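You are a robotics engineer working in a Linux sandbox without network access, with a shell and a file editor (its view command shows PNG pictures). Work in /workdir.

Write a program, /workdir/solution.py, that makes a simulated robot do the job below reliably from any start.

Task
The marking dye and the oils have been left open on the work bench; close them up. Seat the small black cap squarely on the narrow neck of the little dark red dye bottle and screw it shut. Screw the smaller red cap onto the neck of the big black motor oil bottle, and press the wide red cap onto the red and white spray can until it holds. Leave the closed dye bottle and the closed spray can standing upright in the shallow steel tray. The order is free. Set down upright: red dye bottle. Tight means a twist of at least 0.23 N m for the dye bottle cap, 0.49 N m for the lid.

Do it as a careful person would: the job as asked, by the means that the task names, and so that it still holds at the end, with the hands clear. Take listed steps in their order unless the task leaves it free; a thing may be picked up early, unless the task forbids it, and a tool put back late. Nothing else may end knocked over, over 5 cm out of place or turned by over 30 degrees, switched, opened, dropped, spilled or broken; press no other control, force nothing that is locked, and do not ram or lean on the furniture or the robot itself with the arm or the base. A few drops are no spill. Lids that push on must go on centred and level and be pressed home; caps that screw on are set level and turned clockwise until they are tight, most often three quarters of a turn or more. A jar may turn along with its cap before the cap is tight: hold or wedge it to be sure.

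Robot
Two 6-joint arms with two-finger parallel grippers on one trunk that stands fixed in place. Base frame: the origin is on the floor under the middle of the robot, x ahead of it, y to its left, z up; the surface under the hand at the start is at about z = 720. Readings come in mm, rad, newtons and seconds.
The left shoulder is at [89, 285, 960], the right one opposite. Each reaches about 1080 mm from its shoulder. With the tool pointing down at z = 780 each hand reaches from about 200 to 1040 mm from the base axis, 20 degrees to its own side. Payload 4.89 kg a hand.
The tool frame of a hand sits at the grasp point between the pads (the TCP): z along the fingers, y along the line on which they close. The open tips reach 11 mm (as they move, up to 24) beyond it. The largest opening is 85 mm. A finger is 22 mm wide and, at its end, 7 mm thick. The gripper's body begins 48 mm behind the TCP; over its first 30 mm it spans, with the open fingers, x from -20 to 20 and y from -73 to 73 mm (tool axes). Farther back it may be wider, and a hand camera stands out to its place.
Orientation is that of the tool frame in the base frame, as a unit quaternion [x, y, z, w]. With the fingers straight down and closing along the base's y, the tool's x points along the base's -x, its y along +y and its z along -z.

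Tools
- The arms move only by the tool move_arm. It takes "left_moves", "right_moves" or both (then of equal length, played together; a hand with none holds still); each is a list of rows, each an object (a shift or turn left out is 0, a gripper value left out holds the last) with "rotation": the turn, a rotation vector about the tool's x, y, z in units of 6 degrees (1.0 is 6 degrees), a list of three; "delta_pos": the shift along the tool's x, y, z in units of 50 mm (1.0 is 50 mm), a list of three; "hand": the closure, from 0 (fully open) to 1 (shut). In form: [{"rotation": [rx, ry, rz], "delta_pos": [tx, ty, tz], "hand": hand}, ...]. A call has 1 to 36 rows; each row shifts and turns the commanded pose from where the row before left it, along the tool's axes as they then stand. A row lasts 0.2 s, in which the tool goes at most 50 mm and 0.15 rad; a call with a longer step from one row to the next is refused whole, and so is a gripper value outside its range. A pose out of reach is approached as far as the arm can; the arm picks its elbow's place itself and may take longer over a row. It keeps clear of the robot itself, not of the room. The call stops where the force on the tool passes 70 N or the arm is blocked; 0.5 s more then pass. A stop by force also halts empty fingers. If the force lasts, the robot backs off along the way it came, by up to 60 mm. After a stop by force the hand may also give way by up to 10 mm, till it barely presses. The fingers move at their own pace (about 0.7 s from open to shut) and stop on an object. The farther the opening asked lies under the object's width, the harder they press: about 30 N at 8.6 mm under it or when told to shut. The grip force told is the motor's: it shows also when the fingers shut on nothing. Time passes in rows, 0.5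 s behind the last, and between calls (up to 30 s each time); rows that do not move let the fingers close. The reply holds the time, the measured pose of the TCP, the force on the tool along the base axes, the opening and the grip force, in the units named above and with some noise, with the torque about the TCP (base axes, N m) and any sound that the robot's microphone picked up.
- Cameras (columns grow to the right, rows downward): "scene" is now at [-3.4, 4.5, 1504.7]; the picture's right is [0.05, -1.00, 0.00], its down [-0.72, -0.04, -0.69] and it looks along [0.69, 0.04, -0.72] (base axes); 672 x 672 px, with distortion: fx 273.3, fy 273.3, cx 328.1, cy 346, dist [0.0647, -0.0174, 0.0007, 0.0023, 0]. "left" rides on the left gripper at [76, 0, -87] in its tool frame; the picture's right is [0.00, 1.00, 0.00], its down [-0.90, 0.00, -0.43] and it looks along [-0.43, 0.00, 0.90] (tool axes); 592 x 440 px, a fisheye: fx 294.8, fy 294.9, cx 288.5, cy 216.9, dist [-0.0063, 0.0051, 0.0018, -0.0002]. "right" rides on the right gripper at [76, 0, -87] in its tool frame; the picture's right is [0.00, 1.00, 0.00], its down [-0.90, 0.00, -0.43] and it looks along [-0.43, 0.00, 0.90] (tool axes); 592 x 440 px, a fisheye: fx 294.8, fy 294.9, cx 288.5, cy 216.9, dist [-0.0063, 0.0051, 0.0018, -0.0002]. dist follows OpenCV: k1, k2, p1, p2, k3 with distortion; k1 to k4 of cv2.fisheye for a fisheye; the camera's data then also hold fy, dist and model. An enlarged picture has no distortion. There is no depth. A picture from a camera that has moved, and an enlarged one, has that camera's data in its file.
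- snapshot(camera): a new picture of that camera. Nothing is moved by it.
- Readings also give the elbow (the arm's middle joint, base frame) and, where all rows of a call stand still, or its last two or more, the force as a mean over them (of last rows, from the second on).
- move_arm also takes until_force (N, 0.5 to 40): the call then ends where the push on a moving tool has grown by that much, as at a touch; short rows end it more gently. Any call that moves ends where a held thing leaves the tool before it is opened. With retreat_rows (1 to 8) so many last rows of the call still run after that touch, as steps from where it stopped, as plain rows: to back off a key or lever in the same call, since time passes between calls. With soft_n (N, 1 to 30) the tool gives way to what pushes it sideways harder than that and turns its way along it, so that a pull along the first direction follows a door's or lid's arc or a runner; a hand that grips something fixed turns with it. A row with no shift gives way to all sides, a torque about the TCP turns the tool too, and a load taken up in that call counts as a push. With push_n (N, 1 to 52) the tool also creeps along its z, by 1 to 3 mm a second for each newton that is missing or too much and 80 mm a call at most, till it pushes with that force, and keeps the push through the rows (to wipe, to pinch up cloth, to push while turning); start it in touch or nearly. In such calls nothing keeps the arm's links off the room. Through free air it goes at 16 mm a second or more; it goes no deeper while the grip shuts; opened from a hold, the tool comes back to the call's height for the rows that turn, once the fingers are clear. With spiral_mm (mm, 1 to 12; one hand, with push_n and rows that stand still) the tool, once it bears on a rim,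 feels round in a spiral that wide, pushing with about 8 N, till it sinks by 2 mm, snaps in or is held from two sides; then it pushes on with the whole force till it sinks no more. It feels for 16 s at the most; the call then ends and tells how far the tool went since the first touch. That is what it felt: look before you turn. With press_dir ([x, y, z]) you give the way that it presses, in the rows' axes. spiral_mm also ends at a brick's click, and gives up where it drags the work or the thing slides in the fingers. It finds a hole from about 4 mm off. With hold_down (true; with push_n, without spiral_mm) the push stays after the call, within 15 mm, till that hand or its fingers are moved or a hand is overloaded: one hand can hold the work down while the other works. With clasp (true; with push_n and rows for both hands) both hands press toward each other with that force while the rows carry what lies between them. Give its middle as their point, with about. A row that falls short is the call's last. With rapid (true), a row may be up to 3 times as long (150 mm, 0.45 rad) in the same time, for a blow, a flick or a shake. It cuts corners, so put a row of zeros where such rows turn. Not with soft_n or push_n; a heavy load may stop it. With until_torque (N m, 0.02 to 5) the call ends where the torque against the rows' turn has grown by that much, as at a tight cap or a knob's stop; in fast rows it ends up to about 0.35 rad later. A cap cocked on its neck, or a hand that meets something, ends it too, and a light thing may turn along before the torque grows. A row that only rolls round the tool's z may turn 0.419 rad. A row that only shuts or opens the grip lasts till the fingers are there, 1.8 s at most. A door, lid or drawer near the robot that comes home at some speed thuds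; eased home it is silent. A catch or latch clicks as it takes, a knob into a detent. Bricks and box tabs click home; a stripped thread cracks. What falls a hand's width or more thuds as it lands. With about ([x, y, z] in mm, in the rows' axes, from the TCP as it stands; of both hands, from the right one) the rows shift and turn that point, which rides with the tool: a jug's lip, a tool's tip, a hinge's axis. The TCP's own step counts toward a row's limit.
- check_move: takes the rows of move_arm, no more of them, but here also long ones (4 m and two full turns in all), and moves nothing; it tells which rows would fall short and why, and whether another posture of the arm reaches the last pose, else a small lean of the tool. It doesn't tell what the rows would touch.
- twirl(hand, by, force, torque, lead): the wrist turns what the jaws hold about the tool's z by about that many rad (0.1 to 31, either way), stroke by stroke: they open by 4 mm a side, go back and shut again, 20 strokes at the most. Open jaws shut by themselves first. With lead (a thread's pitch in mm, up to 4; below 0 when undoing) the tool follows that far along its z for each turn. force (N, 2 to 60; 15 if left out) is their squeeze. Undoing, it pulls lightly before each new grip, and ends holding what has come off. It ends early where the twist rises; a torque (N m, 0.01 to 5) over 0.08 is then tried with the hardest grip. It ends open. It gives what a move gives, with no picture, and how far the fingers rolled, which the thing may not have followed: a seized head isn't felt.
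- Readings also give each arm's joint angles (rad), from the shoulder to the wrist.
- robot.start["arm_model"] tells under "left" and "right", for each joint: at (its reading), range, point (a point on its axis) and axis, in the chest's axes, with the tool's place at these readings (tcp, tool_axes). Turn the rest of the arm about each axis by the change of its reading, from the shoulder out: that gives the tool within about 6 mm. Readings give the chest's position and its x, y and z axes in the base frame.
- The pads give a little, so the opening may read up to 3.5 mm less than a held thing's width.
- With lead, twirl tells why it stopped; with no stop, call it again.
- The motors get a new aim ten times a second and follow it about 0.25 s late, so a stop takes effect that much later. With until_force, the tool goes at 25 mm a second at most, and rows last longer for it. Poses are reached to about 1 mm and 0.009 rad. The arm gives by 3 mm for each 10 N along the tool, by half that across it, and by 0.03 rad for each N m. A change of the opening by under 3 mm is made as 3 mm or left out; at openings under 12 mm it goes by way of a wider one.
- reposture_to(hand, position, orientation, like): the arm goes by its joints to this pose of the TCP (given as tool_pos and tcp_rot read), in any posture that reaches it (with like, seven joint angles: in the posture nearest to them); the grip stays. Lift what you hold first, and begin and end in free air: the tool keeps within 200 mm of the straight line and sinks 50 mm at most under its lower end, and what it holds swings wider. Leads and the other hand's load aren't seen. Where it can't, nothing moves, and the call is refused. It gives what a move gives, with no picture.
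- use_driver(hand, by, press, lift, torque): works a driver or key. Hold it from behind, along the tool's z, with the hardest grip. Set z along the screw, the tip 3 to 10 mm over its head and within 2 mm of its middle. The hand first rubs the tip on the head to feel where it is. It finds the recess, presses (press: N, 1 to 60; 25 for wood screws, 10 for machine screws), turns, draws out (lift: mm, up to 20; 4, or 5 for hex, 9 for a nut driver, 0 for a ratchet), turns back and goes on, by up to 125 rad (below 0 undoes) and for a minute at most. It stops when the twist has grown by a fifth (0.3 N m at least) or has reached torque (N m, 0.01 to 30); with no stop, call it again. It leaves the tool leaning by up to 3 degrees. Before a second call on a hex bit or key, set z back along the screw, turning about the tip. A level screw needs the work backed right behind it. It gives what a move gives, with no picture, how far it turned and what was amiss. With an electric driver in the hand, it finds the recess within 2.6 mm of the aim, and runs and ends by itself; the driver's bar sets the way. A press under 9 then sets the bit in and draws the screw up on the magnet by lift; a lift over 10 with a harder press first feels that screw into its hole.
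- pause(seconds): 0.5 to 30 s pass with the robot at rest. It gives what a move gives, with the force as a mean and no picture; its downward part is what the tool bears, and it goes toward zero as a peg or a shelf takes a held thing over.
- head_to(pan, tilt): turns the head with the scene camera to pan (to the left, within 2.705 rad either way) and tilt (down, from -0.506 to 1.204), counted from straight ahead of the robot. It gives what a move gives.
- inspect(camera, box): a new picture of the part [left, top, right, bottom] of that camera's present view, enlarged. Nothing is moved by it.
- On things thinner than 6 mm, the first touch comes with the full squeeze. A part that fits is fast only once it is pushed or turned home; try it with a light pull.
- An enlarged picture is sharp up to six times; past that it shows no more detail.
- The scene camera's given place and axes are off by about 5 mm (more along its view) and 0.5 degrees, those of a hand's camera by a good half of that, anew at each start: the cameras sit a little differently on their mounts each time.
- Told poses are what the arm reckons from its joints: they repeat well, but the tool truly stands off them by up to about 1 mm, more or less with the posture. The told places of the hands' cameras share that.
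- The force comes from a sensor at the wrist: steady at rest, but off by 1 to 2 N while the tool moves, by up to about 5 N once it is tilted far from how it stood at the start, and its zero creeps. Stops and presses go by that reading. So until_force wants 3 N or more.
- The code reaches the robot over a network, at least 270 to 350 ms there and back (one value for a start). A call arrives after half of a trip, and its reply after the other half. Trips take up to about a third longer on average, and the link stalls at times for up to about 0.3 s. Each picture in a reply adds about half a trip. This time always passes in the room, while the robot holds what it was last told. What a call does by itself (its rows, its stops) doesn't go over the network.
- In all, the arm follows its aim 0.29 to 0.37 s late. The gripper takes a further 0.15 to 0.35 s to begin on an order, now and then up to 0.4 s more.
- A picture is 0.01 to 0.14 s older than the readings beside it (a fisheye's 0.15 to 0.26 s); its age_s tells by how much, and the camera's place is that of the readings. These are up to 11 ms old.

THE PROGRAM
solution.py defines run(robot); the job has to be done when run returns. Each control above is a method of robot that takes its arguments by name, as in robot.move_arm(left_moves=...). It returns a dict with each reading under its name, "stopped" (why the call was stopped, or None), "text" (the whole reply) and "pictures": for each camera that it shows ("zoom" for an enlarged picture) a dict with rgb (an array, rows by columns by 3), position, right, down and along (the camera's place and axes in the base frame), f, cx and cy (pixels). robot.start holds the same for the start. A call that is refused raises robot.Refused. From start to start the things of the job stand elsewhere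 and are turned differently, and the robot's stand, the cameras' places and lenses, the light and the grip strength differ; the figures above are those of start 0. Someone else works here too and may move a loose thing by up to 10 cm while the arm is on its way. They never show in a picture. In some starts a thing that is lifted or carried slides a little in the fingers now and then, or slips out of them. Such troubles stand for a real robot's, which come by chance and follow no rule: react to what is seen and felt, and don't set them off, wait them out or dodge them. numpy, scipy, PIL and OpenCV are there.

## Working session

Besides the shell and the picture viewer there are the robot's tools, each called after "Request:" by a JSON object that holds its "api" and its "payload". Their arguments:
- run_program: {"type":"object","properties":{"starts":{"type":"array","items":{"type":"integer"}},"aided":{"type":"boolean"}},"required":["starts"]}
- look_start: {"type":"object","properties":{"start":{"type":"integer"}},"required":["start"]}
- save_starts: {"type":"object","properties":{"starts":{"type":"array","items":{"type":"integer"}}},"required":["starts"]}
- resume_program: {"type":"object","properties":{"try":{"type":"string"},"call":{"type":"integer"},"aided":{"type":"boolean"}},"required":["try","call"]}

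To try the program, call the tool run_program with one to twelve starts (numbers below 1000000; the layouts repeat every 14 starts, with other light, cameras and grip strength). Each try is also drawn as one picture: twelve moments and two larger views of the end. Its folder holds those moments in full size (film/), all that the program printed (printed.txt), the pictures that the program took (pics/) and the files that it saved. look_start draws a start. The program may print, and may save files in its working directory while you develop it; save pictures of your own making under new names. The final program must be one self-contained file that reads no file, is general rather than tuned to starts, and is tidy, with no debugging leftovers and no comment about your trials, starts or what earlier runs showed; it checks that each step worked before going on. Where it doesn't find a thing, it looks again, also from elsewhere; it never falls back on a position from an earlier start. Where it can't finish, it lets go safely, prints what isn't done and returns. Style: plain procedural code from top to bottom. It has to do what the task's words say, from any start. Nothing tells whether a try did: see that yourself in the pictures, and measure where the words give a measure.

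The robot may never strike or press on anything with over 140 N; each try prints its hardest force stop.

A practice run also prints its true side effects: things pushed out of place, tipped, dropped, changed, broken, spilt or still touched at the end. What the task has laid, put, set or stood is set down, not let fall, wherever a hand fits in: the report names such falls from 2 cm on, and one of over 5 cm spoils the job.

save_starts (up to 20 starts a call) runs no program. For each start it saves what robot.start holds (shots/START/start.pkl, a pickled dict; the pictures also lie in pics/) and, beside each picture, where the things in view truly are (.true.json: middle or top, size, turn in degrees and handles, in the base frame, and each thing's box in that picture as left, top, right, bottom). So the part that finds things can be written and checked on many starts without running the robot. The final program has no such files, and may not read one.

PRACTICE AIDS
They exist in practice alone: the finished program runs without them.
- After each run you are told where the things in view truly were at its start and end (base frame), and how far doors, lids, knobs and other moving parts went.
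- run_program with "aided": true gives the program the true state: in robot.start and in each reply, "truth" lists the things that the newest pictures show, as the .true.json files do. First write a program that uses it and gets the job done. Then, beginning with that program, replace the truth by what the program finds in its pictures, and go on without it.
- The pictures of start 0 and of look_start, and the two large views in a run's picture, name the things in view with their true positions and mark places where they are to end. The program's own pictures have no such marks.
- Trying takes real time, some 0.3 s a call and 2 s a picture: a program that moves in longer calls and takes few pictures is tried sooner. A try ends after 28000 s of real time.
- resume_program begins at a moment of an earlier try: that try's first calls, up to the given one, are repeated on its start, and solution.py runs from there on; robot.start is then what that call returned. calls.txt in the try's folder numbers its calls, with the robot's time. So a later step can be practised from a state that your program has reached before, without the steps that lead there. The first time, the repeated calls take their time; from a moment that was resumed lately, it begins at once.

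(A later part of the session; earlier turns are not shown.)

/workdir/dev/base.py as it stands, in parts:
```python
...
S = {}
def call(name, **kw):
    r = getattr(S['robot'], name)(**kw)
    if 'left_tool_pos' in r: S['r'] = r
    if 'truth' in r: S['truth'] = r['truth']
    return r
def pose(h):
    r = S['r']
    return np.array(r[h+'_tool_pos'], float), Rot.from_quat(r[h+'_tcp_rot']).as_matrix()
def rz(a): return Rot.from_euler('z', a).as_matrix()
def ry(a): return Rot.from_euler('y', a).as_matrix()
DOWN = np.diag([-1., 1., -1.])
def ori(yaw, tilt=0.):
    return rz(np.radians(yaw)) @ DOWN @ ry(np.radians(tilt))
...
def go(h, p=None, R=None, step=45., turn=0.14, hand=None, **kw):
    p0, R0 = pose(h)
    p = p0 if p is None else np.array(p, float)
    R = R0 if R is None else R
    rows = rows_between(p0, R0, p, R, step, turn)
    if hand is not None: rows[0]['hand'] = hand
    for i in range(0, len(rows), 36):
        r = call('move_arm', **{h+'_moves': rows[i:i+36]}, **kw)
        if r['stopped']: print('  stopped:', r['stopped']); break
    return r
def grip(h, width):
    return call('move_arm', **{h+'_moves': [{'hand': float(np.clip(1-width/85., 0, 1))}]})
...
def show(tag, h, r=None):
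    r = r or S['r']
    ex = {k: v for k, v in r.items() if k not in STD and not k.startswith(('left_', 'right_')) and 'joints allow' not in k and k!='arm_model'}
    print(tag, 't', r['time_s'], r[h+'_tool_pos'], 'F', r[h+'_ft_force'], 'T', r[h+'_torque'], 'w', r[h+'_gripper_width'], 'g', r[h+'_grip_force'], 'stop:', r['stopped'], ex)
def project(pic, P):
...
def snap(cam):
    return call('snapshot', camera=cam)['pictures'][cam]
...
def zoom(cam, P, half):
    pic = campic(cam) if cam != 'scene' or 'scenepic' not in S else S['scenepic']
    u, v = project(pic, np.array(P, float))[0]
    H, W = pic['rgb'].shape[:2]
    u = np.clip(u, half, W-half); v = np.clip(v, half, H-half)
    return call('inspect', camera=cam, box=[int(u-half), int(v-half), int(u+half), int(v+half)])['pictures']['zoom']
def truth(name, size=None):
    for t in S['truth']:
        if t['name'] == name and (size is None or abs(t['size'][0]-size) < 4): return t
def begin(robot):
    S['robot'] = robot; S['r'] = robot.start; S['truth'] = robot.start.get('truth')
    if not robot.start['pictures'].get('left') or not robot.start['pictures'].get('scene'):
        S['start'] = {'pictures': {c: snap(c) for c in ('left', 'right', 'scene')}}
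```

Request:
{"api": "run_program", "payload": {"starts": [0], "aided": true}}

```text
start 0: the program ran to its end; ended at 27 s after 15 calls; force stops 0; side effects: none; picture: runs/004_start0/film.png
truly, at the start (base frame, mm): marking dye bottle middle [514.0, 305.0, 789.0], turned 32.0 degrees; steel parts tray middle [956.0, 210.0, 731.0], turned -88.0 degrees; motor oil bottle middle [594.0, -20.0, 831.0], turned -174.0 degrees; penetrating oil can middle [402.0, -253.0, 801.0], turned 98.0 degrees; worn dressing stone middle [980.0, 650.0, 1055.0], turned -100.0 degrees; bench scale middle [751.0, 240.0, 729.0], turned -90.0 degrees; bench scale tare button middle [665.0, 185.0, 739.0], slid to -0.0 (shut 0.0, open 2.0); long tee wrench middle [953.0, 504.0, 790.0], turned -104.0 degrees; grease tin lid middle [965.0, 662.0, 926.0], turned -90.0 degrees; steel tee bracket middle [715.0, -280.0, 757.0], turned -86.0 degrees; lid middle [451.0, -90.0, 743.0], turned -90.0 degrees; worn dressing stone middle [1065.0, 605.0, 1057.0], turned -55.0 degrees; grease tin middle [965.0, 662.0, 867.0], turned -90.0 degrees; middle tee wrench middle [1030.0, 494.0, 805.0], turned -52.0 degrees
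truly, at the end (base frame, mm): marking dye bottle middle [514.0, 305.0, 789.0], turned 32.0 degrees; steel parts tray middle [956.0, 210.0, 731.0], turned -88.0 degrees; motor oil bottle middle [594.0, -20.0, 831.0], turned -174.0 degrees; penetrating oil can middle [402.0, -253.0, 801.0], turned 98.0 degrees; lid middle [451.0, -90.0, 743.0], turned -90.0 degrees; steel tee bracket middle [715.0, -280.0, 757.0], turned -86.0 degrees; lid middle [441.0, 50.0, 731.0], turned -90.0 degrees; dye bottle cap middle [471.0, 150.0, 727.0], turned -90.0 degrees; bench scale tare button middle [665.0, 185.0, 739.0], slid to -0.0 (shut 0.0, open 2.0)
truly, parts that move: bench scale tare button slides from 0 (shut) to 2 (open) mm: -0 at the start, -0 to -0 on the way, -0 at the end
l t 8.9 [500.2, 249.4, 1149.7] F [-3.8, 0.7, 3.4] T [0.34, -0.36, 0.49] w 85.3 g 0.0 stop: None {}
```

```bash
cd /workdir; ls runs/004_start0; cat > dev/v1.py <<'EOF'
exec(open('dev/base.py').read())
out=pickle.load(open('runs/004_start0/hand.pkl','rb'))
ims=[]
for z,(p,R),w in out:
    im=(255*(z['rgb']/255.)**0.5).astype(np.uint8).copy()
    for zz in range(-300,41,20):
        for xx in range(-120,121,20):
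            u,v=project(z,p+np.array([xx,0,-zz]))[0]
            cv2.circle(im,(int(u),int(v)),2 if (xx%100 or zz%100) else 4,(255,255,0) if xx and zz else (255,0,0),-1)
    ims.append(im)
cv2.imwrite('dev/a.png',np.vstack([np.hstack(ims[:2]),np.hstack(ims[2:])])[...,::-1])
EOF
python3 dev/v1.py
```

```text
calls.txt
film
film.png
hand.pkl
pics
printed.txt
solution.py
```

View /workdir/dev/a.png

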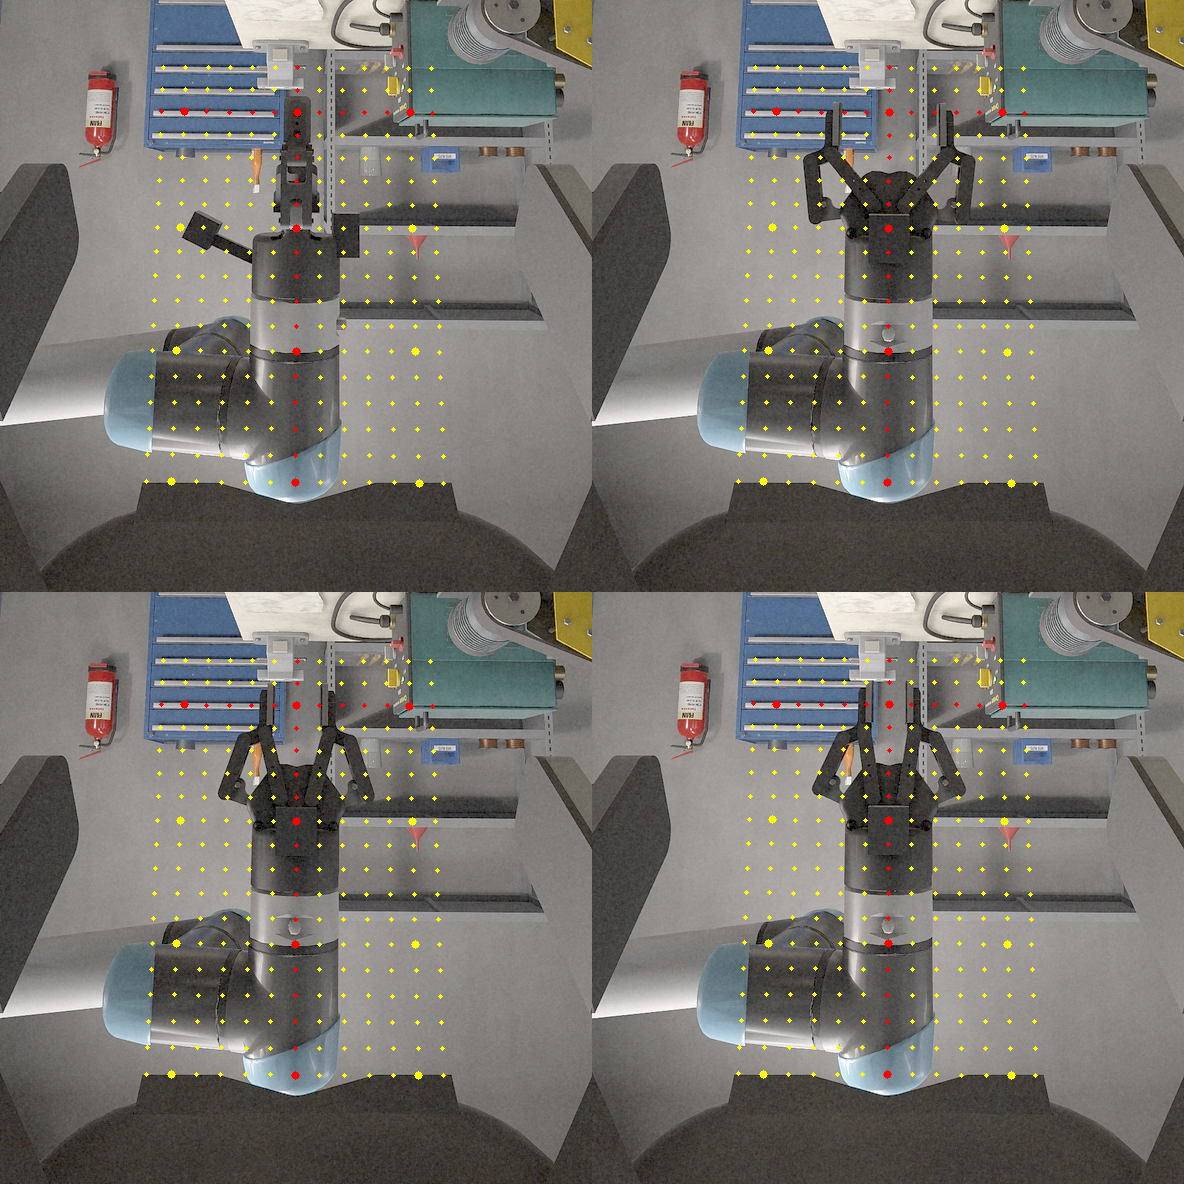

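```bash
cd /workdir; cat > dev/e2.py <<'EOF'
def run(robot):
    begin(robot)
    pics=[]
    go('left',[500,420,1100],ori(0))
    # fingertip reach at several openings
    go('right',[400,-400,1000],ori(0)); go('right',[400,-420,760],ori(0))
    for w in (85,66,50,40,28,14,0):
        grip('right',w)
        go('right',[400,-420,725],step=3,until_force=4); show('touch %d'%w,'right')
        go('right',[400,-420,752])
    go('right',[400,-420,1050],hand=1-50/85)
    go('right',[471,150,1050]); go('right',[471,150,800])
    pics.append(zoom('right',[471,150,734],80))
    go('right',[471,150,744],step=15); show('at cap','right')
    go('right',[471,150,744],step=15); show('at cap','right')
    grip('right',0); show('gripped','right')
    go('right',[471,150,960]); show('lifted','right')
    pics.append(zoom('right',pose('right')[0],80))
    go('right',[514,305,920],ori(60)); go('right',[514,305,920],ori(60))
    pics.append(zoom('right',[514,305,880],80))
    print(truth('dye bottle cap'))
    pickle.dump(pics,open('p.pkl','wb'))
EOF
cat dev/base.py dev/e2.py > solution.py
```

```text
(no output)
```

Request:
{"api": "run_program", "payload": {"starts": [0], "aided": true}}

```text
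start 0: the program ran to its end; ended at 63 s after 36 calls; force stops 0; side effects: red flask/cap is still touched; picture: runs/005_start0/film.png
truly, at the start (base frame, mm): marking dye bottle middle [514.0, 305.0, 789.0], turned 32.0 degrees; steel parts tray middle [956.0, 210.0, 731.0], turned -88.0 degrees; motor oil bottle middle [594.0, -20.0, 831.0], turned -174.0 degrees; penetrating oil can middle [402.0, -253.0, 801.0], turned 98.0 degrees; worn dressing stone middle [980.0, 650.0, 1055.0], turned -100.0 degrees; bench scale middle [751.0, 240.0, 729.0], turned -90.0 degrees; bench scale tare button middle [665.0, 185.0, 739.0], slid to -0.0 (shut 0.0, open 2.0); long tee wrench middle [953.0, 504.0, 790.0], turned -104.0 degrees; grease tin lid middle [965.0, 662.0, 926.0], turned -90.0 degrees; steel tee bracket middle [715.0, -280.0, 757.0], turned -86.0 degrees; lid middle [451.0, -90.0, 743.0], turned -90.0 degrees; worn dressing stone middle [1065.0, 605.0, 1057.0], turned -55.0 degrees; grease tin middle [965.0, 662.0, 867.0], turned -90.0 degrees; middle tee wrench middle [1030.0, 494.0, 805.0], turned -52.0 degrees
truly, at the end (base frame, mm): marking dye bottle middle [514.0, 305.0, 789.0], turned 32.0 degrees; steel parts tray middle [956.0, 210.0, 731.0], turned -88.0 degrees; motor oil bottle middle [594.0, -20.0, 831.0], turned -174.0 degrees; penetrating oil can middle [402.0, -253.0, 801.0], turned 98.0 degrees; dye bottle cap middle [514.0, 305.0, 903.0], turned -30.0 degrees; bench scale tare button middle [665.0, 185.0, 739.0], slid to -0.0 (shut 0.0, open 2.0); bench scale middle [751.0, 240.0, 729.0], turned -90.0 degrees; lid middle [441.0, 50.0, 731.0], turned -90.0 degrees; wire brush middle [776.0, 65.0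, 740.0], turned 0.0 degrees; lid middle [451.0, -90.0, 743.0], turned -90.0 degrees
truly, parts that move: bench scale tare button slides from 0 (shut) to 2 (open) mm: -0 at the start, -0 to -0 on the way, -0 at the end; torch trigger slides from 0 (shut) to 5 (open) mm: -0 at the start, -0 to -0 on the way, -0 at the end
: "the force on the tool changed by as much as was asked; the commanded pose now lies on the row's line, as far along as the tool got"}
  stopped: stopped in row 5 (right hand): the force on the tool changed by as much as was asked; the commanded pose now lies on the row's line, as far along as the tool got
touch 28 t 30.4 [399.6, -420.0, 743.7] F [-0.3, 0.0, 0.9] T [-0.01, -0.08, 0.02] w 28.4 g 0.0 stop: stopped in row 5 (right hand): the force on the tool changed by as much as was asked; the commanded pose now lies on the row's line, as far along as the tool got {'stopped in row 5 (right hand)': "the force on the tool changed by as much as was asked; the commanded pose now lies on the row's line, as far along as the tool got"}
  stopped: stopped in row 5 (right hand): the force on the tool changed by as much as was asked; the commanded pose now lies on the row's line, as far along as the tool got
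touch 14 t 35.2 [399.8, -419.9, 744.3] F [0.0, 0.4, 1.2] T [-0.05, 0.03, -0.01] w 14.5 g 0.3 stop: stopped in row 5 (right hand): the force on the tool changed by as much as was asked; the commanded pose now lies on the row's line, as far along as the tool got {'stopped in row 5 (right hand)': "the force on the tool changed by as much as was asked; the commanded pose now lies on the row's line, as far along as the tool got"}
  stopped: stopped in row 5 (right hand): the force on the tool changed by as much as was asked; the commanded pose now lies on the row's line, as far along as the tool got
touch 0 t 40.0 [399.9, -419.9, 744.0] F [0.1, 0.2, 1.4] T [-0.02, -0.04, 0.02] w 0.0 g 22.2 stop: stopped in row 5 (right hand): the force on the tool changed by as much as was asked; the commanded pose now lies on the row's line, as far along as the tool got {'stopped in row 5 (right hand)': "the force on the tool changed by as much as was asked; the commanded pose now lies on the row's line, as far along as the tool got"}
at cap t 52.3 [471.6, 150.2, 744.4] F [0.3, 0.1, 0.8] T [-0.02, 0.05, 0.02] w 49.9 g 0.0 stop: None {}
at cap t 53.5 [470.4, 149.9, 744.1] F [0.0, -0.4, 0.5] T [0.06, 0.01, 0.02] w 49.6 g 0.0 stop: None {}
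gripped t 56.0 [470.4, 150.0, 744.2] F [0.0, -0.6, 0.4] T [0.1, 0.02, 0.02] w 27.5 g 30.4 stop: None {}
lifted t 58.1 [470.8, 150.2, 959.5] F [0.0, 0.3, -0.2] T [-0.02, 0.0, -0.03] w 27.5 g 30.0 stop: None {}
{'name': 'dye bottle cap', 'centre': [514.0, 305.0, 903.0], 'size': [28.0, 28.0, 14.0], 'yaw': -30.0, 'tilt': 0, 'foot_top_z': [896.0, 910.0]}
```

```bash
cd /workdir; grep ^touch runs/005_start0/printed.txt | cut -c1-100; ls runs/005_start0/pics; cat > dev/mont.py <<'EOF'
import sys, cv2, numpy as np
# usage: mont.py out cols size gamma files...
out,cols,size,g=sys.argv[1],int(sys.argv[2]),int(sys.argv[3]),float(sys.argv[4])
ims=[]
for f in sys.argv[5:]:
    im=cv2.imread(f); h,w=im.shape[:2]; s=size/max(h,w)
    im=cv2.resize(im,(int(w*s),int(h*s)),interpolation=cv2.INTER_AREA)
    im=(255*(im/255.)**g).astype(np.uint8)
    c=np.zeros((size,size,3),np.uint8); c[:im.shape[0],:im.shape[1]]=im
    cv2.putText(c,'/'.join(f.split('/')[-3:]).replace('pics/','').replace('.png','')[-28:],(4,14),0,0.45,(0,255,255),1); ims.append(c)
while len(ims)%cols: ims.append(np.zeros_like(ims[0]))
cv2.imwrite(out,np.vstack([np.hstack(ims[i:i+cols]) for i in range(0,len(ims),cols)]))
EOF
python3 dev/mont.py dev/a.png 3 500 0.7 runs/005_start0/pics/*zoom.png
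sed -i "s/'stop:', r\['stopped'\], ex)/'stop:', (r['stopped'] or '')[:110], {k:v for k,v in ex.items() if not k.startswith('stopped')})/; s/print('  stopped:', r\['stopped'\]); break/break/" dev/base.py
```

```text
touch 85 t 10.8 [400.3, -419.8, 731.0] F [0.1, -0.2, 1.3] T [0.03, -0.02, 0.01] w 85.3 g 0.3 stop: s
touch 66 t 16.0 [400.8, -420.3, 737.4] F [-0.4, 0.1, 0.4] T [-0.02, -0.05, 0.01] w 66.4 g 0.0 stop: 
touch 50 t 20.9 [399.8, -420.4, 741.0] F [-0.2, -0.4, 1.5] T [0.0, -0.03, 0.01] w 50.5 g 0.1 stop: s
touch 40 t 25.8 [400.8, -419.9, 742.5] F [0.2, -0.2, 0.9] T [0.01, -0.02, 0.02] w 40.3 g 0.0 stop: s
touch 28 t 30.4 [399.6, -420.0, 743.7] F [-0.3, 0.0, 0.9] T [-0.01, -0.08, 0.02] w 28.4 g 0.0 stop: 
touch 14 t 35.2 [399.8, -419.9, 744.3] F [0.0, 0.4, 1.2] T [-0.05, 0.03, -0.01] w 14.5 g 0.3 stop: s
touch 0 t 40.0 [399.9, -419.9, 744.0] F [0.1, 0.2, 1.4] T [-0.02, -0.04, 0.02] w 0.0 g 22.2 stop: st
000_left.json
000_left.png
000_right.json
000_right.png
000_scene.json
000_scene.png
036_zoom.json
036_zoom.png
042_zoom.json
042_zoom.png
046_zoom.json
046_zoom.png
```

View /workdir/dev/a.png

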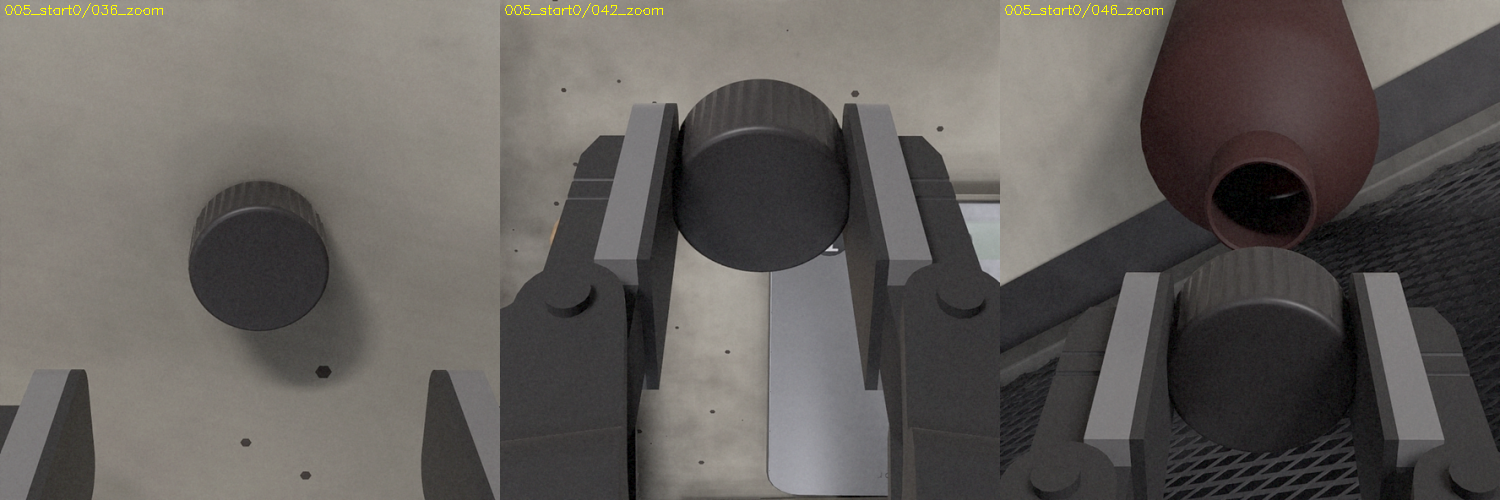

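```bash
cd /workdir; cat > dev/e3.py <<'EOF'
def tr(n,s=None):
    t=truth(n,s); print('    ',n,t and (t['centre'],t['yaw'],t['tilt']))
def run(robot):
    begin(robot)
    show('start','right')
    for i in range(3):
        call('pause',seconds=0.5); show('p','right')
    go('right',[514,305,890],step=10); show('above','right')
    for i in range(2):
        call('pause',seconds=0.5); show('p','right')
    go('right',pose('right')[0]-[0,0,25],step=1,until_force=4); show('touch','right')
    zoom('right',[514,305,860],80); tr('dye bottle cap'); tr('marking dye bottle')
    call('move_arm',right_moves=[{}]*5,push_n=8); show('push','right')
    for i in range(8):
        call('move_arm',right_moves=[{'rotation':[0,0,2.5]}]*2,push_n=8,until_torque=0.15); show('turn','right')
        if i%2: 
            zoom('right',[514,305,860],80); tr('dye bottle cap'); tr('marking dye bottle')
        if S['r']['stopped']: break
    r=call('twirl',hand='right',by=6.0,force=15,torque=0.3,lead=3); show('twirl','right'); print(r['text'])
    zoom('right',[514,305,860],80); tr('dye bottle cap'); tr('marking dye bottle')
    go('right',pose('right')[0]+[0,0,60])
    zoom('right',[514,305,860],80); tr('dye bottle cap'); tr('marking dye bottle')
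EOF
cat dev/base.py dev/e3.py > solution.py
```

```text
(no output)
```

Request:
{"api": "resume_program", "payload": {"try": "runs/005_start0", "call": 35, "aided": true}}

```text
start 0: the program ran to its end; ended at 114 s after 28 calls; force stops 0; side effects: none; picture: runs/006_start0/film.png
truly, at the start (base frame, mm): marking dye bottle middle [514.0, 305.0, 789.0], turned 32.0 degrees; steel parts tray middle [956.0, 210.0, 731.0], turned -88.0 degrees; motor oil bottle middle [594.0, -20.0, 831.0], turned -174.0 degrees; penetrating oil can middle [402.0, -253.0, 801.0], turned 98.0 degrees; worn dressing stone middle [980.0, 650.0, 1055.0], turned -100.0 degrees; bench scale middle [751.0, 240.0, 729.0], turned -90.0 degrees; bench scale tare button middle [665.0, 185.0, 739.0], slid to -0.0 (shut 0.0, open 2.0); long tee wrench middle [953.0, 504.0, 790.0], turned -104.0 degrees; grease tin lid middle [965.0, 662.0, 926.0], turned -90.0 degrees; steel tee bracket middle [715.0, -280.0, 757.0], turned -86.0 degrees; lid middle [451.0, -90.0, 743.0], turned -90.0 degrees; worn dressing stone middle [1065.0, 605.0, 1057.0], turned -55.0 degrees; grease tin middle [965.0, 662.0, 867.0], turned -90.0 degrees; middle tee wrench middle [1030.0, 494.0, 805.0], turned -52.0 degrees
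truly, at the end (base frame, mm): marking dye bottle middle [514.0, 305.0, 789.0], turned 32.0 degrees; steel parts tray middle [956.0, 210.0, 731.0], turned -88.0 degrees; motor oil bottle middle [594.0, -20.0, 831.0], turned -174.0 degrees; penetrating oil can middle [402.0, -253.0, 801.0], turned 98.0 degrees; dye bottle cap middle [514.0, 305.0, 858.0], turned -135.0 degrees; bench scale tare button middle [665.0, 185.0, 739.0], slid to -0.0 (shut 0.0, open 2.0); bench scale middle [751.0, 240.0, 729.0], turned -90.0 degrees; lid middle [441.0, 50.0, 731.0], turned -90.0 degrees; wire brush middle [776.0, 65.0, 740.0], turned 0.0 degrees
truly, parts that move: bench scale tare button slides from 0 (shut) to 2 (open) mm: -0 at the start, -0 to -0 on the way, -0 at the end; torch trigger slides from 0 (shut) to 5 (open) mm: -0 at the start, -0 to -0 on the way, -0 at the end
tle ([514.0, 305.0, 789.0], 32.0, 0)
turn t 87.3 [513.8, 304.6, 920.6] F [-0.5, -0.3, 0.7] T [0.05, -0.08, 0.0] w 27.5 g 30.0 stop:  {'right hand out of reach, approached as far as the arm can': "row 1 (row 1: the arm would meet the robot's body; short by 0.0 mm and 0.262 rad)"}
turn t 88.6 [513.9, 304.6, 920.6] F [-0.1, -0.2, 0.1] T [0.03, -0.02, 0.0] w 27.5 g 29.5 stop:  {'right hand out of reach, approached as far as the arm can': "row 1 (row 1: the arm would meet the robot's body; short by 0.0 mm and 0.262 rad)"}
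     dye bottle cap ([514.0, 305.0, 903.0], -30.0, 0)
     marking dye bottle ([514.0, 305.0, 789.0], 32.0, 0)
turn t 90.4 [513.8, 304.6, 920.6] F [-0.2, -0.3, 0.5] T [0.04, -0.04, 0.0] w 27.5 g 30.2 stop:  {'right hand out of reach, approached as far as the arm can': "row 1 (row 1: the arm would meet the robot's body; short by 0.0 mm and 0.262 rad)"}
turn t 91.7 [513.8, 304.6, 920.6] F [-0.2, -0.2, -0.1] T [0.02, -0.05, -0.01] w 27.5 g 29.7 stop:  {'right hand out of reach, approached as far as the arm can': "row 1 (row 1: the arm would meet the robot's body; short by 0.0 mm and 0.262 rad)"}
     dye bottle cap ([514.0, 305.0, 903.0], -30.0, 0)
     marking dye bottle ([514.0, 305.0, 789.0], 32.0, 0)
twirl t 111.7 [514.7, 304.8, 917.8] F [-0.1, 0.2, 0.5] T [-0.03, 0.01, 0.01] w 0.0 g 16.3 stop: the grip shut on nothing {'fingers rolled': 1.815, 'strokes': 2}
time_s: 111.7
left_tool_pos: [500.1, 419.6, 1099.8]
left_tcp_rot: [0.0, 1.0, -0.001, 0.001]
left_ft_force: [-0.8, 0.1, -0.5]
left_mean force: [-0.77, 0.28, -0.43]
left_torque: [0.01, -0.09, 0.02]
left_gripper_width: 85.3
left_grip_force: 0.0
left_joint angles: [-0.309, -0.169, 0.0, 1.834, 1.667, 1.569, -0.311]
left_elbow: [-6.1, 392.1, 1379.0]
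right_tool_pos: [514.7, 304.8, 917.8]
right_tcp_rot: [-0.133, 0.991, 0.0, 0.002]
right_ft_force: [-0.1, 0.2, 0.5]
right_mean force: [-0.22, 0.03, 0.32]
right_torque: [-0.03, 0.01, 0.01]
right_gripper_width: 0.0
right_grip_force: 16.3
right_joint angles: [0.853, 0.984, 0.0, 0.677, 1.665, 1.574, 0.586]
right_elbow: [286.8, -148.1, 1194.9]
chest position: [0.0, 0.1, 959.9]
chest axes: [[1.0, 0.0, 0.0], [0.0, 1.0, 0.0], [0.0, 0.0, 1.0]]
head pan, tilt: [0.054, 0.808]
fingers rolled: 1.815
strokes: 2
stopped: the grip shut on nothing
     dye bottle cap ([514.0, 305.0, 858.0], -135.0, 0)
     marking dye bottle ([514.0, 305.0, 789.0], 32.0, 0)
     dye bottle cap ([514.0, 305.0, 858.0], -135.0, 0)
     marking dye bottle ([514.0, 305.0, 789.0], 32.0, 0)
```

```bash
cd /workdir; head -14 runs/006_start0/printed.txt | cut -c1-330
```

```text
start t 62.6 [513.8, 304.6, 920.6] F [-0.3, -0.1, 0.3] T [0.0, -0.04, 0.0] w 27.5 g 30.1 stop:  {}
p t 65.5 [513.8, 304.6, 920.6] F [-0.4, -0.2, 0.4] T [0.02, -0.07, -0.01] w 27.5 g 29.6 stop:  {}
p t 66.9 [513.9, 304.6, 920.6] F [-0.4, -0.3, 0.2] T [0.05, -0.07, -0.01] w 27.5 g 29.7 stop:  {}
p t 68.3 [513.9, 304.6, 920.6] F [-0.4, 0.1, 0.2] T [-0.02, -0.07, -0.01] w 27.5 g 29.6 stop:  {}
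above t 69.5 [513.8, 304.6, 920.6] F [-0.3, -0.2, 0.1] T [0.02, -0.05, -0.01] w 27.5 g 29.9 stop:  {'right hand out of reach, approached as far as the arm can': 'row 1 (row 1: the arm would meet the other arm; short by 8.0 mm and 0.0 rad)'}
p t 70.8 [513.8, 304.6, 920.6] F [-0.3, -0.2, 0.1] T [0.02, -0.05, -0.01] w 27.5 g 29.6 stop:  {}
p t 72.2 [513.8, 304.6, 920.6] F [-0.4, 0.0, 0.3] T [0.0, -0.06, -0.01] w 27.5 g 29.8 stop:  {}
touch t 78.2 [513.8, 304.6, 920.6] F [-0.4, -0.3, 0.1] T [0.03, -0.07, -0.01] w 27.5 g 29.9 stop:  {}
     dye bottle cap ([514.0, 305.0, 903.0], -30.0, 0)
     marking dye bottle ([514.0, 305.0, 789.0], 32.0, 0)
push t 80.1 [513.9, 304.6, 920.6] F [-0.2, -0.2, 0.3] T [0.02, -0.04, -0.01] w 27.5 g 29.8 stop:  {'right hand out of reach, approached as far as the arm can': "row 1 (row 1: the arm would meet the robot's body; short by 0.0 mm and 0.0 rad)"}
turn t 81.3 [513.8, 304.6, 920.6] F [-0.4, -0.3, 0.2] T [0.03, -0.06, -0.01] w 27.5 g 29.0 stop:  {'right hand out of reach, approached as far as the arm can': "row 1 (row 1: the arm would meet the robot's body; short by 0.0 mm and 0.262 rad)"}
turn t 82.5 [513.8, 304.6, 920.6] F [-0.4, -0.1, 0.1] T [0.01, -0.07, 0.0] w 27.5 g 29.7 stop:  {'right hand out of reach, approached as far as the arm can': "row 1 (row 1: the arm would meet the robot's body; short by 0.0 mm and 0.262 rad)"}
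     dye bottle cap ([514.0, 305.0, 903.0], -30.0, 0)
```

View /workdir/runs/006_start0/film/05_85s.png

```text
The path /workdir/runs/006_start0/film/05_85s.png does not exist. Please provide a valid path.
```

```bash
cd /workdir; ls runs/006_start0/film
```

```text
00_0s.png
01_12s.png
02_17s.png
03_30s.png
04_36s.png
05_50s.png
06_56s.png
07_64s.png
08_70s.png
09_84s.png
10_90s.png
11_114s.png
```

```bash
cd /workdir; cat runs/005_start0/calls.txt | tail -14; cat > dev/e3.py <<'EOF'
def tr(n,s=None):
    t=truth(n,s); print('    ',n,t and (t['centre'],t['yaw'],t['tilt']))
def run(robot):
    begin(robot)
    go('left',[700,520,1250],ori(0)); show('l','left')
    go('right',[514,305,920],ori(60));show('start','right')
    for i in range(2):
        call('pause',seconds=0.5); show('p','right')
    go('right',[514,305,890],step=10); show('above','right')
    for i in range(2):
        call('pause',seconds=0.5); show('p','right')
    go('right',pose('right')[0]-[0,0,25],step=1,until_force=4); show('touch','right')
    zoom('right',[514,305,860],80); tr('dye bottle cap'); tr('marking dye bottle')
    call('move_arm',right_moves=[{}]*5,push_n=8); show('push','right')
    for i in range(6):
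        call('move_arm',right_moves=[{'rotation':[0,0,2.5]}]*2,push_n=8,until_torque=0.15); show('turn','right')
        if i%2: 
            zoom('right',[514,305,860],80); tr('dye bottle cap'); tr('marking dye bottle')
        if S['r']['stopped']: break
    r=call('twirl',hand='right',by=6.0,force=15,torque=0.3,lead=3); show('twirl','right')
    zoom('right',[514,305,860],80); tr('dye bottle cap'); tr('marking dye bottle')
    go('right',pose('right')[0]+[0,0,60])
    zoom('right',[514,305,860],80); tr('dye bottle cap'); tr('marking dye bottle')
EOF
cat dev/base.py dev/e3.py > solution.py
```

```text
23 40.0 s move_arm
24 41.3 s move_arm
25 43.8 s move_arm
26 47.6 s move_arm
27 49.9 s move_arm
28 50.3 s inspect
29 52.3 s move_arm
30 53.5 s move_arm
31 56.0 s move_arm
32 58.1 s move_arm
33 58.4 s inspect
34 61.2 s move_arm
35 62.6 s move_arm
36 62.9 s inspect
```

Request:
{"api": "resume_program", "payload": {"try": "runs/005_start0", "call": 33, "aided": true}}

```text
start 0: the program ran to its end; ended at 131 s after 26 calls; force stops 0; side effects: none; picture: runs/007_start0/film.png
truly, at the start (base frame, mm): marking dye bottle middle [514.0, 305.0, 789.0], turned 32.0 degrees; steel parts tray middle [956.0, 210.0, 731.0], turned -88.0 degrees; motor oil bottle middle [594.0, -20.0, 831.0], turned -174.0 degrees; penetrating oil can middle [402.0, -253.0, 801.0], turned 98.0 degrees; worn dressing stone middle [980.0, 650.0, 1055.0], turned -100.0 degrees; bench scale middle [751.0, 240.0, 729.0], turned -90.0 degrees; bench scale tare button middle [665.0, 185.0, 739.0], slid to -0.0 (shut 0.0, open 2.0); long tee wrench middle [953.0, 504.0, 790.0], turned -104.0 degrees; grease tin lid middle [965.0, 662.0, 926.0], turned -90.0 degrees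; steel tee bracket middle [715.0, -280.0, 757.0], turned -86.0 degrees; lid middle [451.0, -90.0, 743.0], turned -90.0 degrees; worn dressing stone middle [1065.0, 605.0, 1057.0], turned -55.0 degrees; grease tin middle [965.0, 662.0, 867.0], turned -90.0 degrees; middle tee wrench middle [1030.0, 494.0, 805.0], turned -52.0 degrees
truly, at the end (base frame, mm): marking dye bottle middle [515.0, 305.0, 789.0], turned 106.0 degrees; steel parts tray middle [956.0, 210.0, 731.0], turned -88.0 degrees; motor oil bottle middle [594.0, -20.0, 831.0], turned -174.0 degrees; penetrating oil can middle [402.0, -253.0, 801.0], turned 98.0 degrees; dye bottle cap middle [515.0, 305.0, 856.0], turned 167.0 degrees; bench scale tare button middle [665.0, 185.0, 739.0], slid to -0.0 (shut 0.0, open 2.0); bench scale middle [751.0, 240.0, 729.0], turned -90.0 degrees; lid middle [441.0, 50.0, 731.0], turned -90.0 degrees; worn dressing stone middle [965.0, 575.0, 1059.0], turned -65.0 degrees; worn dressing stone middle [980.0, 650.0, 1055.0], turned -100.0 degrees; worn dressing stone middle [1065.0, 605.0, 1057.0], turned -55.0 degrees; wire brush middle [776.0, 65.0, 740.0], turned 0.0 degrees; grease tin lid middle [965.0, 662.0, 926.0], turned -90.0 degrees; lid middle [451.0, -90.0, 743.0], turned -90.0 degrees
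truly, parts that move: bench scale tare button slides from 0 (shut) to 2 (open) mm: -0 at the start, -0 to -0 on the way, -0 at the end; torch trigger slides from 0 (shut) to 5 (open) mm: -0 at the start, -0 to -0 on the way, -0 at the end
l t 62.5 [700.0, 519.2, 1249.7] F [-0.4, -0.1, -0.2] T [0.01, -0.05, 0.01] w 85.3 g 0.1 stop:  {}
start t 65.1 [513.7, 305.2, 919.7] F [0.1, 0.0, 0.1] T [0.01, 0.0, 0.02] w 27.5 g 29.6 stop:  {}
p t 66.5 [513.7, 305.0, 919.5] F [0.1, -0.4, 0.2] T [0.05, 0.01, 0.02] w 27.5 g 29.8 stop:  {}
p t 67.8 [513.7, 305.0, 919.5] F [0.0, -0.3, 0.4] T [0.04, 0.0, 0.02] w 27.5 g 29.3 stop:  {}
above t 69.4 [514.3, 305.1, 890.0] F [0.0, 0.2, 0.3] T [-0.03, -0.02, 0.02] w 27.5 g 29.9 stop:  {}
p t 70.8 [514.2, 305.1, 890.3] F [-0.1, 0.1, 0.5] T [-0.01, -0.02, 0.02] w 27.5 g 29.3 stop:  {}
p t 72.1 [514.3, 305.1, 890.3] F [-0.3, 0.4, 0.4] T [-0.06, -0.05, 0.02] w 27.5 g 29.9 stop:  {}
touch t 76.8 [514.4, 305.1, 875.7] F [-0.6, -0.6, 1.6] T [0.0, -0.05, 0.02] w 27.5 g 29.8 stop: stopped in row 19 (right hand): the force on the tool changed by as much as was asked; the commanded pose now  {}
     dye bottle cap ([515.0, 305.0, 859.0], -30.0, 0)
     marking dye bottle ([515.0, 305.0, 790.0], 32.0, 0)
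push t 79.4 [514.5, 305.2, 875.7] F [-1.2, -1.3, 8.0] T [-0.06, 0.02, 0.02] w 27.5 g 29.8 stop:  {}
turn t 80.8 [514.4, 305.4, 875.3] F [-1.3, -0.6, 7.5] T [-0.16, 0.0, 0.03] w 27.5 g 29.5 stop:  {}
turn t 82.2 [514.3, 305.6, 875.2] F [-1.0, -1.1, 7.6] T [-0.07, 0.01, 0.07] w 27.5 g 29.4 stop:  {}
     dye bottle cap ([515.0, 305.0, 858.0], -90.0, 0)
     marking dye bottle ([515.0, 305.0, 789.0], 32.0, 0)
turn t 84.2 [514.1, 305.5, 874.9] F [0.2, 0.8, 8.1] T [0.02, 0.13, 0.05] w 27.5 g 30.1 stop:  {}
turn t 85.7 [514.2, 305.9, 874.2] F [-0.1, -0.8, 6.1] T [-0.02, 0.04, 0.02] w 27.5 g 30.1 stop:  {}
     dye bottle cap ([515.0, 305.0, 857.0], -150.0, 0)
     marking dye bottle ([515.0, 305.0, 789.0], 32.0, 0)
turn t 87.7 [514.5, 306.1, 873.9] F [-0.4, -0.6, 7.2] T [0.02, 0.05, 0.03] w 27.5 g 29.9 stop:  {}
turn t 89.2 [514.8, 306.2, 873.8] F [-0.6, -1.0, 6.9] T [0.02, 0.1, 0.04] w 27.5 g 29.6 stop:  {}
     dye bottle cap ([515.0, 306.0, 857.0], 150.0, 0)
     marking dye bottle ([515.0, 305.0, 790.0], 31.0, 0)
twirl t 128.1 [515.3, 305.9, 872.9] F [0.2, 0.0, 0.2] T [-0.01, 0.01, 0.0] w 41.5 g 0.0 stop:  {'fingers rolled': 6.004, 'strokes': 4}
     dye bottle cap ([515.0, 305.0, 856.0], 167.0, 0)
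     marking dye bottle ([515.0, 305.0, 789.0], 106.0, 0)
     dye bottle cap ([515.0, 305.0, 856.0], 167.0, 0)
     marking dye bottle ([515.0, 305.0, 789.0], 106.0, 0)
```

```bash
cd /workdir; cut -c1-260 runs/007_start0/printed.txt
```

```text
l t 62.5 [700.0, 519.2, 1249.7] F [-0.4, -0.1, -0.2] T [0.01, -0.05, 0.01] w 85.3 g 0.1 stop:  {}
start t 65.1 [513.7, 305.2, 919.7] F [0.1, 0.0, 0.1] T [0.01, 0.0, 0.02] w 27.5 g 29.6 stop:  {}
p t 66.5 [513.7, 305.0, 919.5] F [0.1, -0.4, 0.2] T [0.05, 0.01, 0.02] w 27.5 g 29.8 stop:  {}
p t 67.8 [513.7, 305.0, 919.5] F [0.0, -0.3, 0.4] T [0.04, 0.0, 0.02] w 27.5 g 29.3 stop:  {}
above t 69.4 [514.3, 305.1, 890.0] F [0.0, 0.2, 0.3] T [-0.03, -0.02, 0.02] w 27.5 g 29.9 stop:  {}
p t 70.8 [514.2, 305.1, 890.3] F [-0.1, 0.1, 0.5] T [-0.01, -0.02, 0.02] w 27.5 g 29.3 stop:  {}
p t 72.1 [514.3, 305.1, 890.3] F [-0.3, 0.4, 0.4] T [-0.06, -0.05, 0.02] w 27.5 g 29.9 stop:  {}
touch t 76.8 [514.4, 305.1, 875.7] F [-0.6, -0.6, 1.6] T [0.0, -0.05, 0.02] w 27.5 g 29.8 stop: stopped in row 19 (right hand): the force on the tool changed by as much as was asked; the commanded pose now  {}
     dye bottle cap ([515.0, 305.0, 859.0], -30.0, 0)
     marking dye bottle ([515.0, 305.0, 790.0], 32.0, 0)
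push t 79.4 [514.5, 305.2, 875.7] F [-1.2, -1.3, 8.0] T [-0.06, 0.02, 0.02] w 27.5 g 29.8 stop:  {}
turn t 80.8 [514.4, 305.4, 875.3] F [-1.3, -0.6, 7.5] T [-0.16, 0.0, 0.03] w 27.5 g 29.5 stop:  {}
turn t 82.2 [514.3, 305.6, 875.2] F [-1.0, -1.1, 7.6] T [-0.07, 0.01, 0.07] w 27.5 g 29.4 stop:  {}
     dye bottle cap ([515.0, 305.0, 858.0], -90.0, 0)
     marking dye bottle ([515.0, 305.0, 789.0], 32.0, 0)
turn t 84.2 [514.1, 305.5, 874.9] F [0.2, 0.8, 8.1] T [0.02, 0.13, 0.05] w 27.5 g 30.1 stop:  {}
turn t 85.7 [514.2, 305.9, 874.2] F [-0.1, -0.8, 6.1] T [-0.02, 0.04, 0.02] w 27.5 g 30.1 stop:  {}
     dye bottle cap ([515.0, 305.0, 857.0], -150.0, 0)
     marking dye bottle ([515.0, 305.0, 789.0], 32.0, 0)
turn t 87.7 [514.5, 306.1, 873.9] F [-0.4, -0.6, 7.2] T [0.02, 0.05, 0.03] w 27.5 g 29.9 stop:  {}
turn t 89.2 [514.8, 306.2, 873.8] F [-0.6, -1.0, 6.9] T [0.02, 0.1, 0.04] w 27.5 g 29.6 stop:  {}
     dye bottle cap ([515.0, 306.0, 857.0], 150.0, 0)
     marking dye bottle ([515.0, 305.0, 790.0], 31.0, 0)
twirl t 128.1 [515.3, 305.9, 872.9] F [0.2, 0.0, 0.2] T [-0.01, 0.01, 0.0] w 41.5 g 0.0 stop:  {'fingers rolled': 6.004, 'strokes': 4}
     dye bottle cap ([515.0, 305.0, 856.0], 167.0, 0)
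     marking dye bottle ([515.0, 305.0, 789.0], 106.0, 0)
     dye bottle cap ([515.0, 305.0, 856.0], 167.0, 0)
     marking dye bottle ([515.0, 305.0, 789.0], 106.0, 0)
```

```bash
cd /workdir; cat > dev/e4.py <<'EOF'
def run(robot):
    begin(robot)
    go('left',[350,76,1150],ori(0))
    call('head_to',pan=0.7,tilt=0.6)
    a=snap('scene')
    b=call('inspect',camera='scene',box=[150,120,560,530])['pictures']['zoom']
    go('left',[450,150,1200],rz(np.radians(-50))@DOWN@ry(np.radians(-40)))
    go('left',[450,150,1200],rz(np.radians(0))@DOWN@ry(np.radians(-20)))
    c=snap('left')
    go('left',[450,150,1200],rz(np.radians(70))@DOWN@ry(np.radians(-40)))
    d=snap('left')
    print([(t['name'],t['centre'],t.get('size')) for t in S['truth'] if t['centre'][1]>300])
    pickle.dump([a,b,c,d],open('p.pkl','wb'))
EOF
cat dev/base.py dev/e4.py > solution.py
```

```text
(no output)
```

Request:
{"api": "run_program", "payload": {"starts": [10], "aided": true}}

```text
start 10: the program ran to its end; ended at 13 s after 9 calls; force stops 0; side effects: none; picture: runs/008_start10/film.png
truly, at the start (base frame, mm): marking dye bottle middle [293.0, 159.0, 789.0], turned -167.0 degrees; steel parts tray middle [830.0, 156.0, 731.0], turned -179.0 degrees; motor oil bottle middle [349.0, -44.0, 831.0], turned 87.0 degrees; penetrating oil can middle [415.0, -371.0, 801.0], turned 88.0 degrees; steel tee bracket middle [565.0, -380.0, 757.0], turned -86.0 degrees; steel base plate middle [695.0, -385.0, 736.0], turned -93.0 degrees; earth magnet middle [698.0, -526.0, 755.0], turned -115.0 degrees; steel pipe foot middle [690.0, -250.0, 759.0], turned -90.0 degrees; bench scale tare button middle [508.0, 85.0, 739.0], slid to -0.0 (shut 0.0, open 2.0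); angle iron offcut middle [825.0, -450.0, 735.0], turned -96.0 degrees; drive wheel middle [700.0, -765.0, 850.0], turned to 0.0 degrees (shut 0.0, open 360.0); steel lug middle [810.0, -280.0, 735.0], turned -75.0 degrees
truly, at the end (base frame, mm): marking dye bottle middle [293.0, 159.0, 789.0], turned -167.0 degrees; steel parts tray middle [830.0, 156.0, 731.0], turned -179.0 degrees; motor oil bottle middle [349.0, -44.0, 831.0], turned 87.0 degrees; penetrating oil can middle [415.0, -371.0, 801.0], turned 88.0 degrees; steel tee bracket middle [565.0, -380.0, 757.0], turned -86.0 degrees; steel base plate middle [695.0, -385.0, 736.0], turned -93.0 degrees; earth magnet middle [698.0, -526.0, 755.0], turned -115.0 degrees; steel pipe foot middle [690.0, -250.0, 759.0], turned -90.0 degrees; angle iron offcut middle [825.0, -450.0, 735.0], turned -96.0 degrees; drive wheel middle [700.0, -765.0, 850.0], turned to 0.0 degrees (shut 0.0, open 360.0); steel lug middle [810.0, -280.0, 735.0], turned -75.0 degrees
truly, parts that move: bench scale tare button slides from 0 (shut) to 2 (open) mm: -0 at the start, -0 to -0 on the way, -0 at the end; drive wheel turns from 0 (shut) to 360 (open) degrees: 0 at the start, 0 to 0 on the way, 0 at the end
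[]
```

```bash
cd /workdir; cat > dev/v2.py <<'EOF'
exec(open('dev/base.py').read())
P=pickle.load(open('runs/008_start10/p.pkl','rb'))
ims=[]
for z in (P[1],P[3]):
    im=(255*(z['rgb']/255.)**0.5).astype(np.uint8).copy()
    s=800/im.shape[0]; im=cv2.resize(im,None,fx=s,fy=s)
    for y,zz,c in ((600,0,(255,0,0)),(650,0,(255,255,0)),(700,0,(0,255,0)),(650,1000,(0,255,255))):
        for x in range(0,1500,100):
            u,v=project(z,np.array([x,y,zz],float))[0]*s
            cv2.circle(im,(int(u),int(v)),2,c,-1)
            if zz: cv2.putText(im,str(x),(int(u),int(v)),0,0.35,c)
    ims.append(im)
cv2.imwrite('dev/a.png',np.hstack(ims)[...,::-1])
EOF
python3 dev/v2.py
```

```text
(no output)
```

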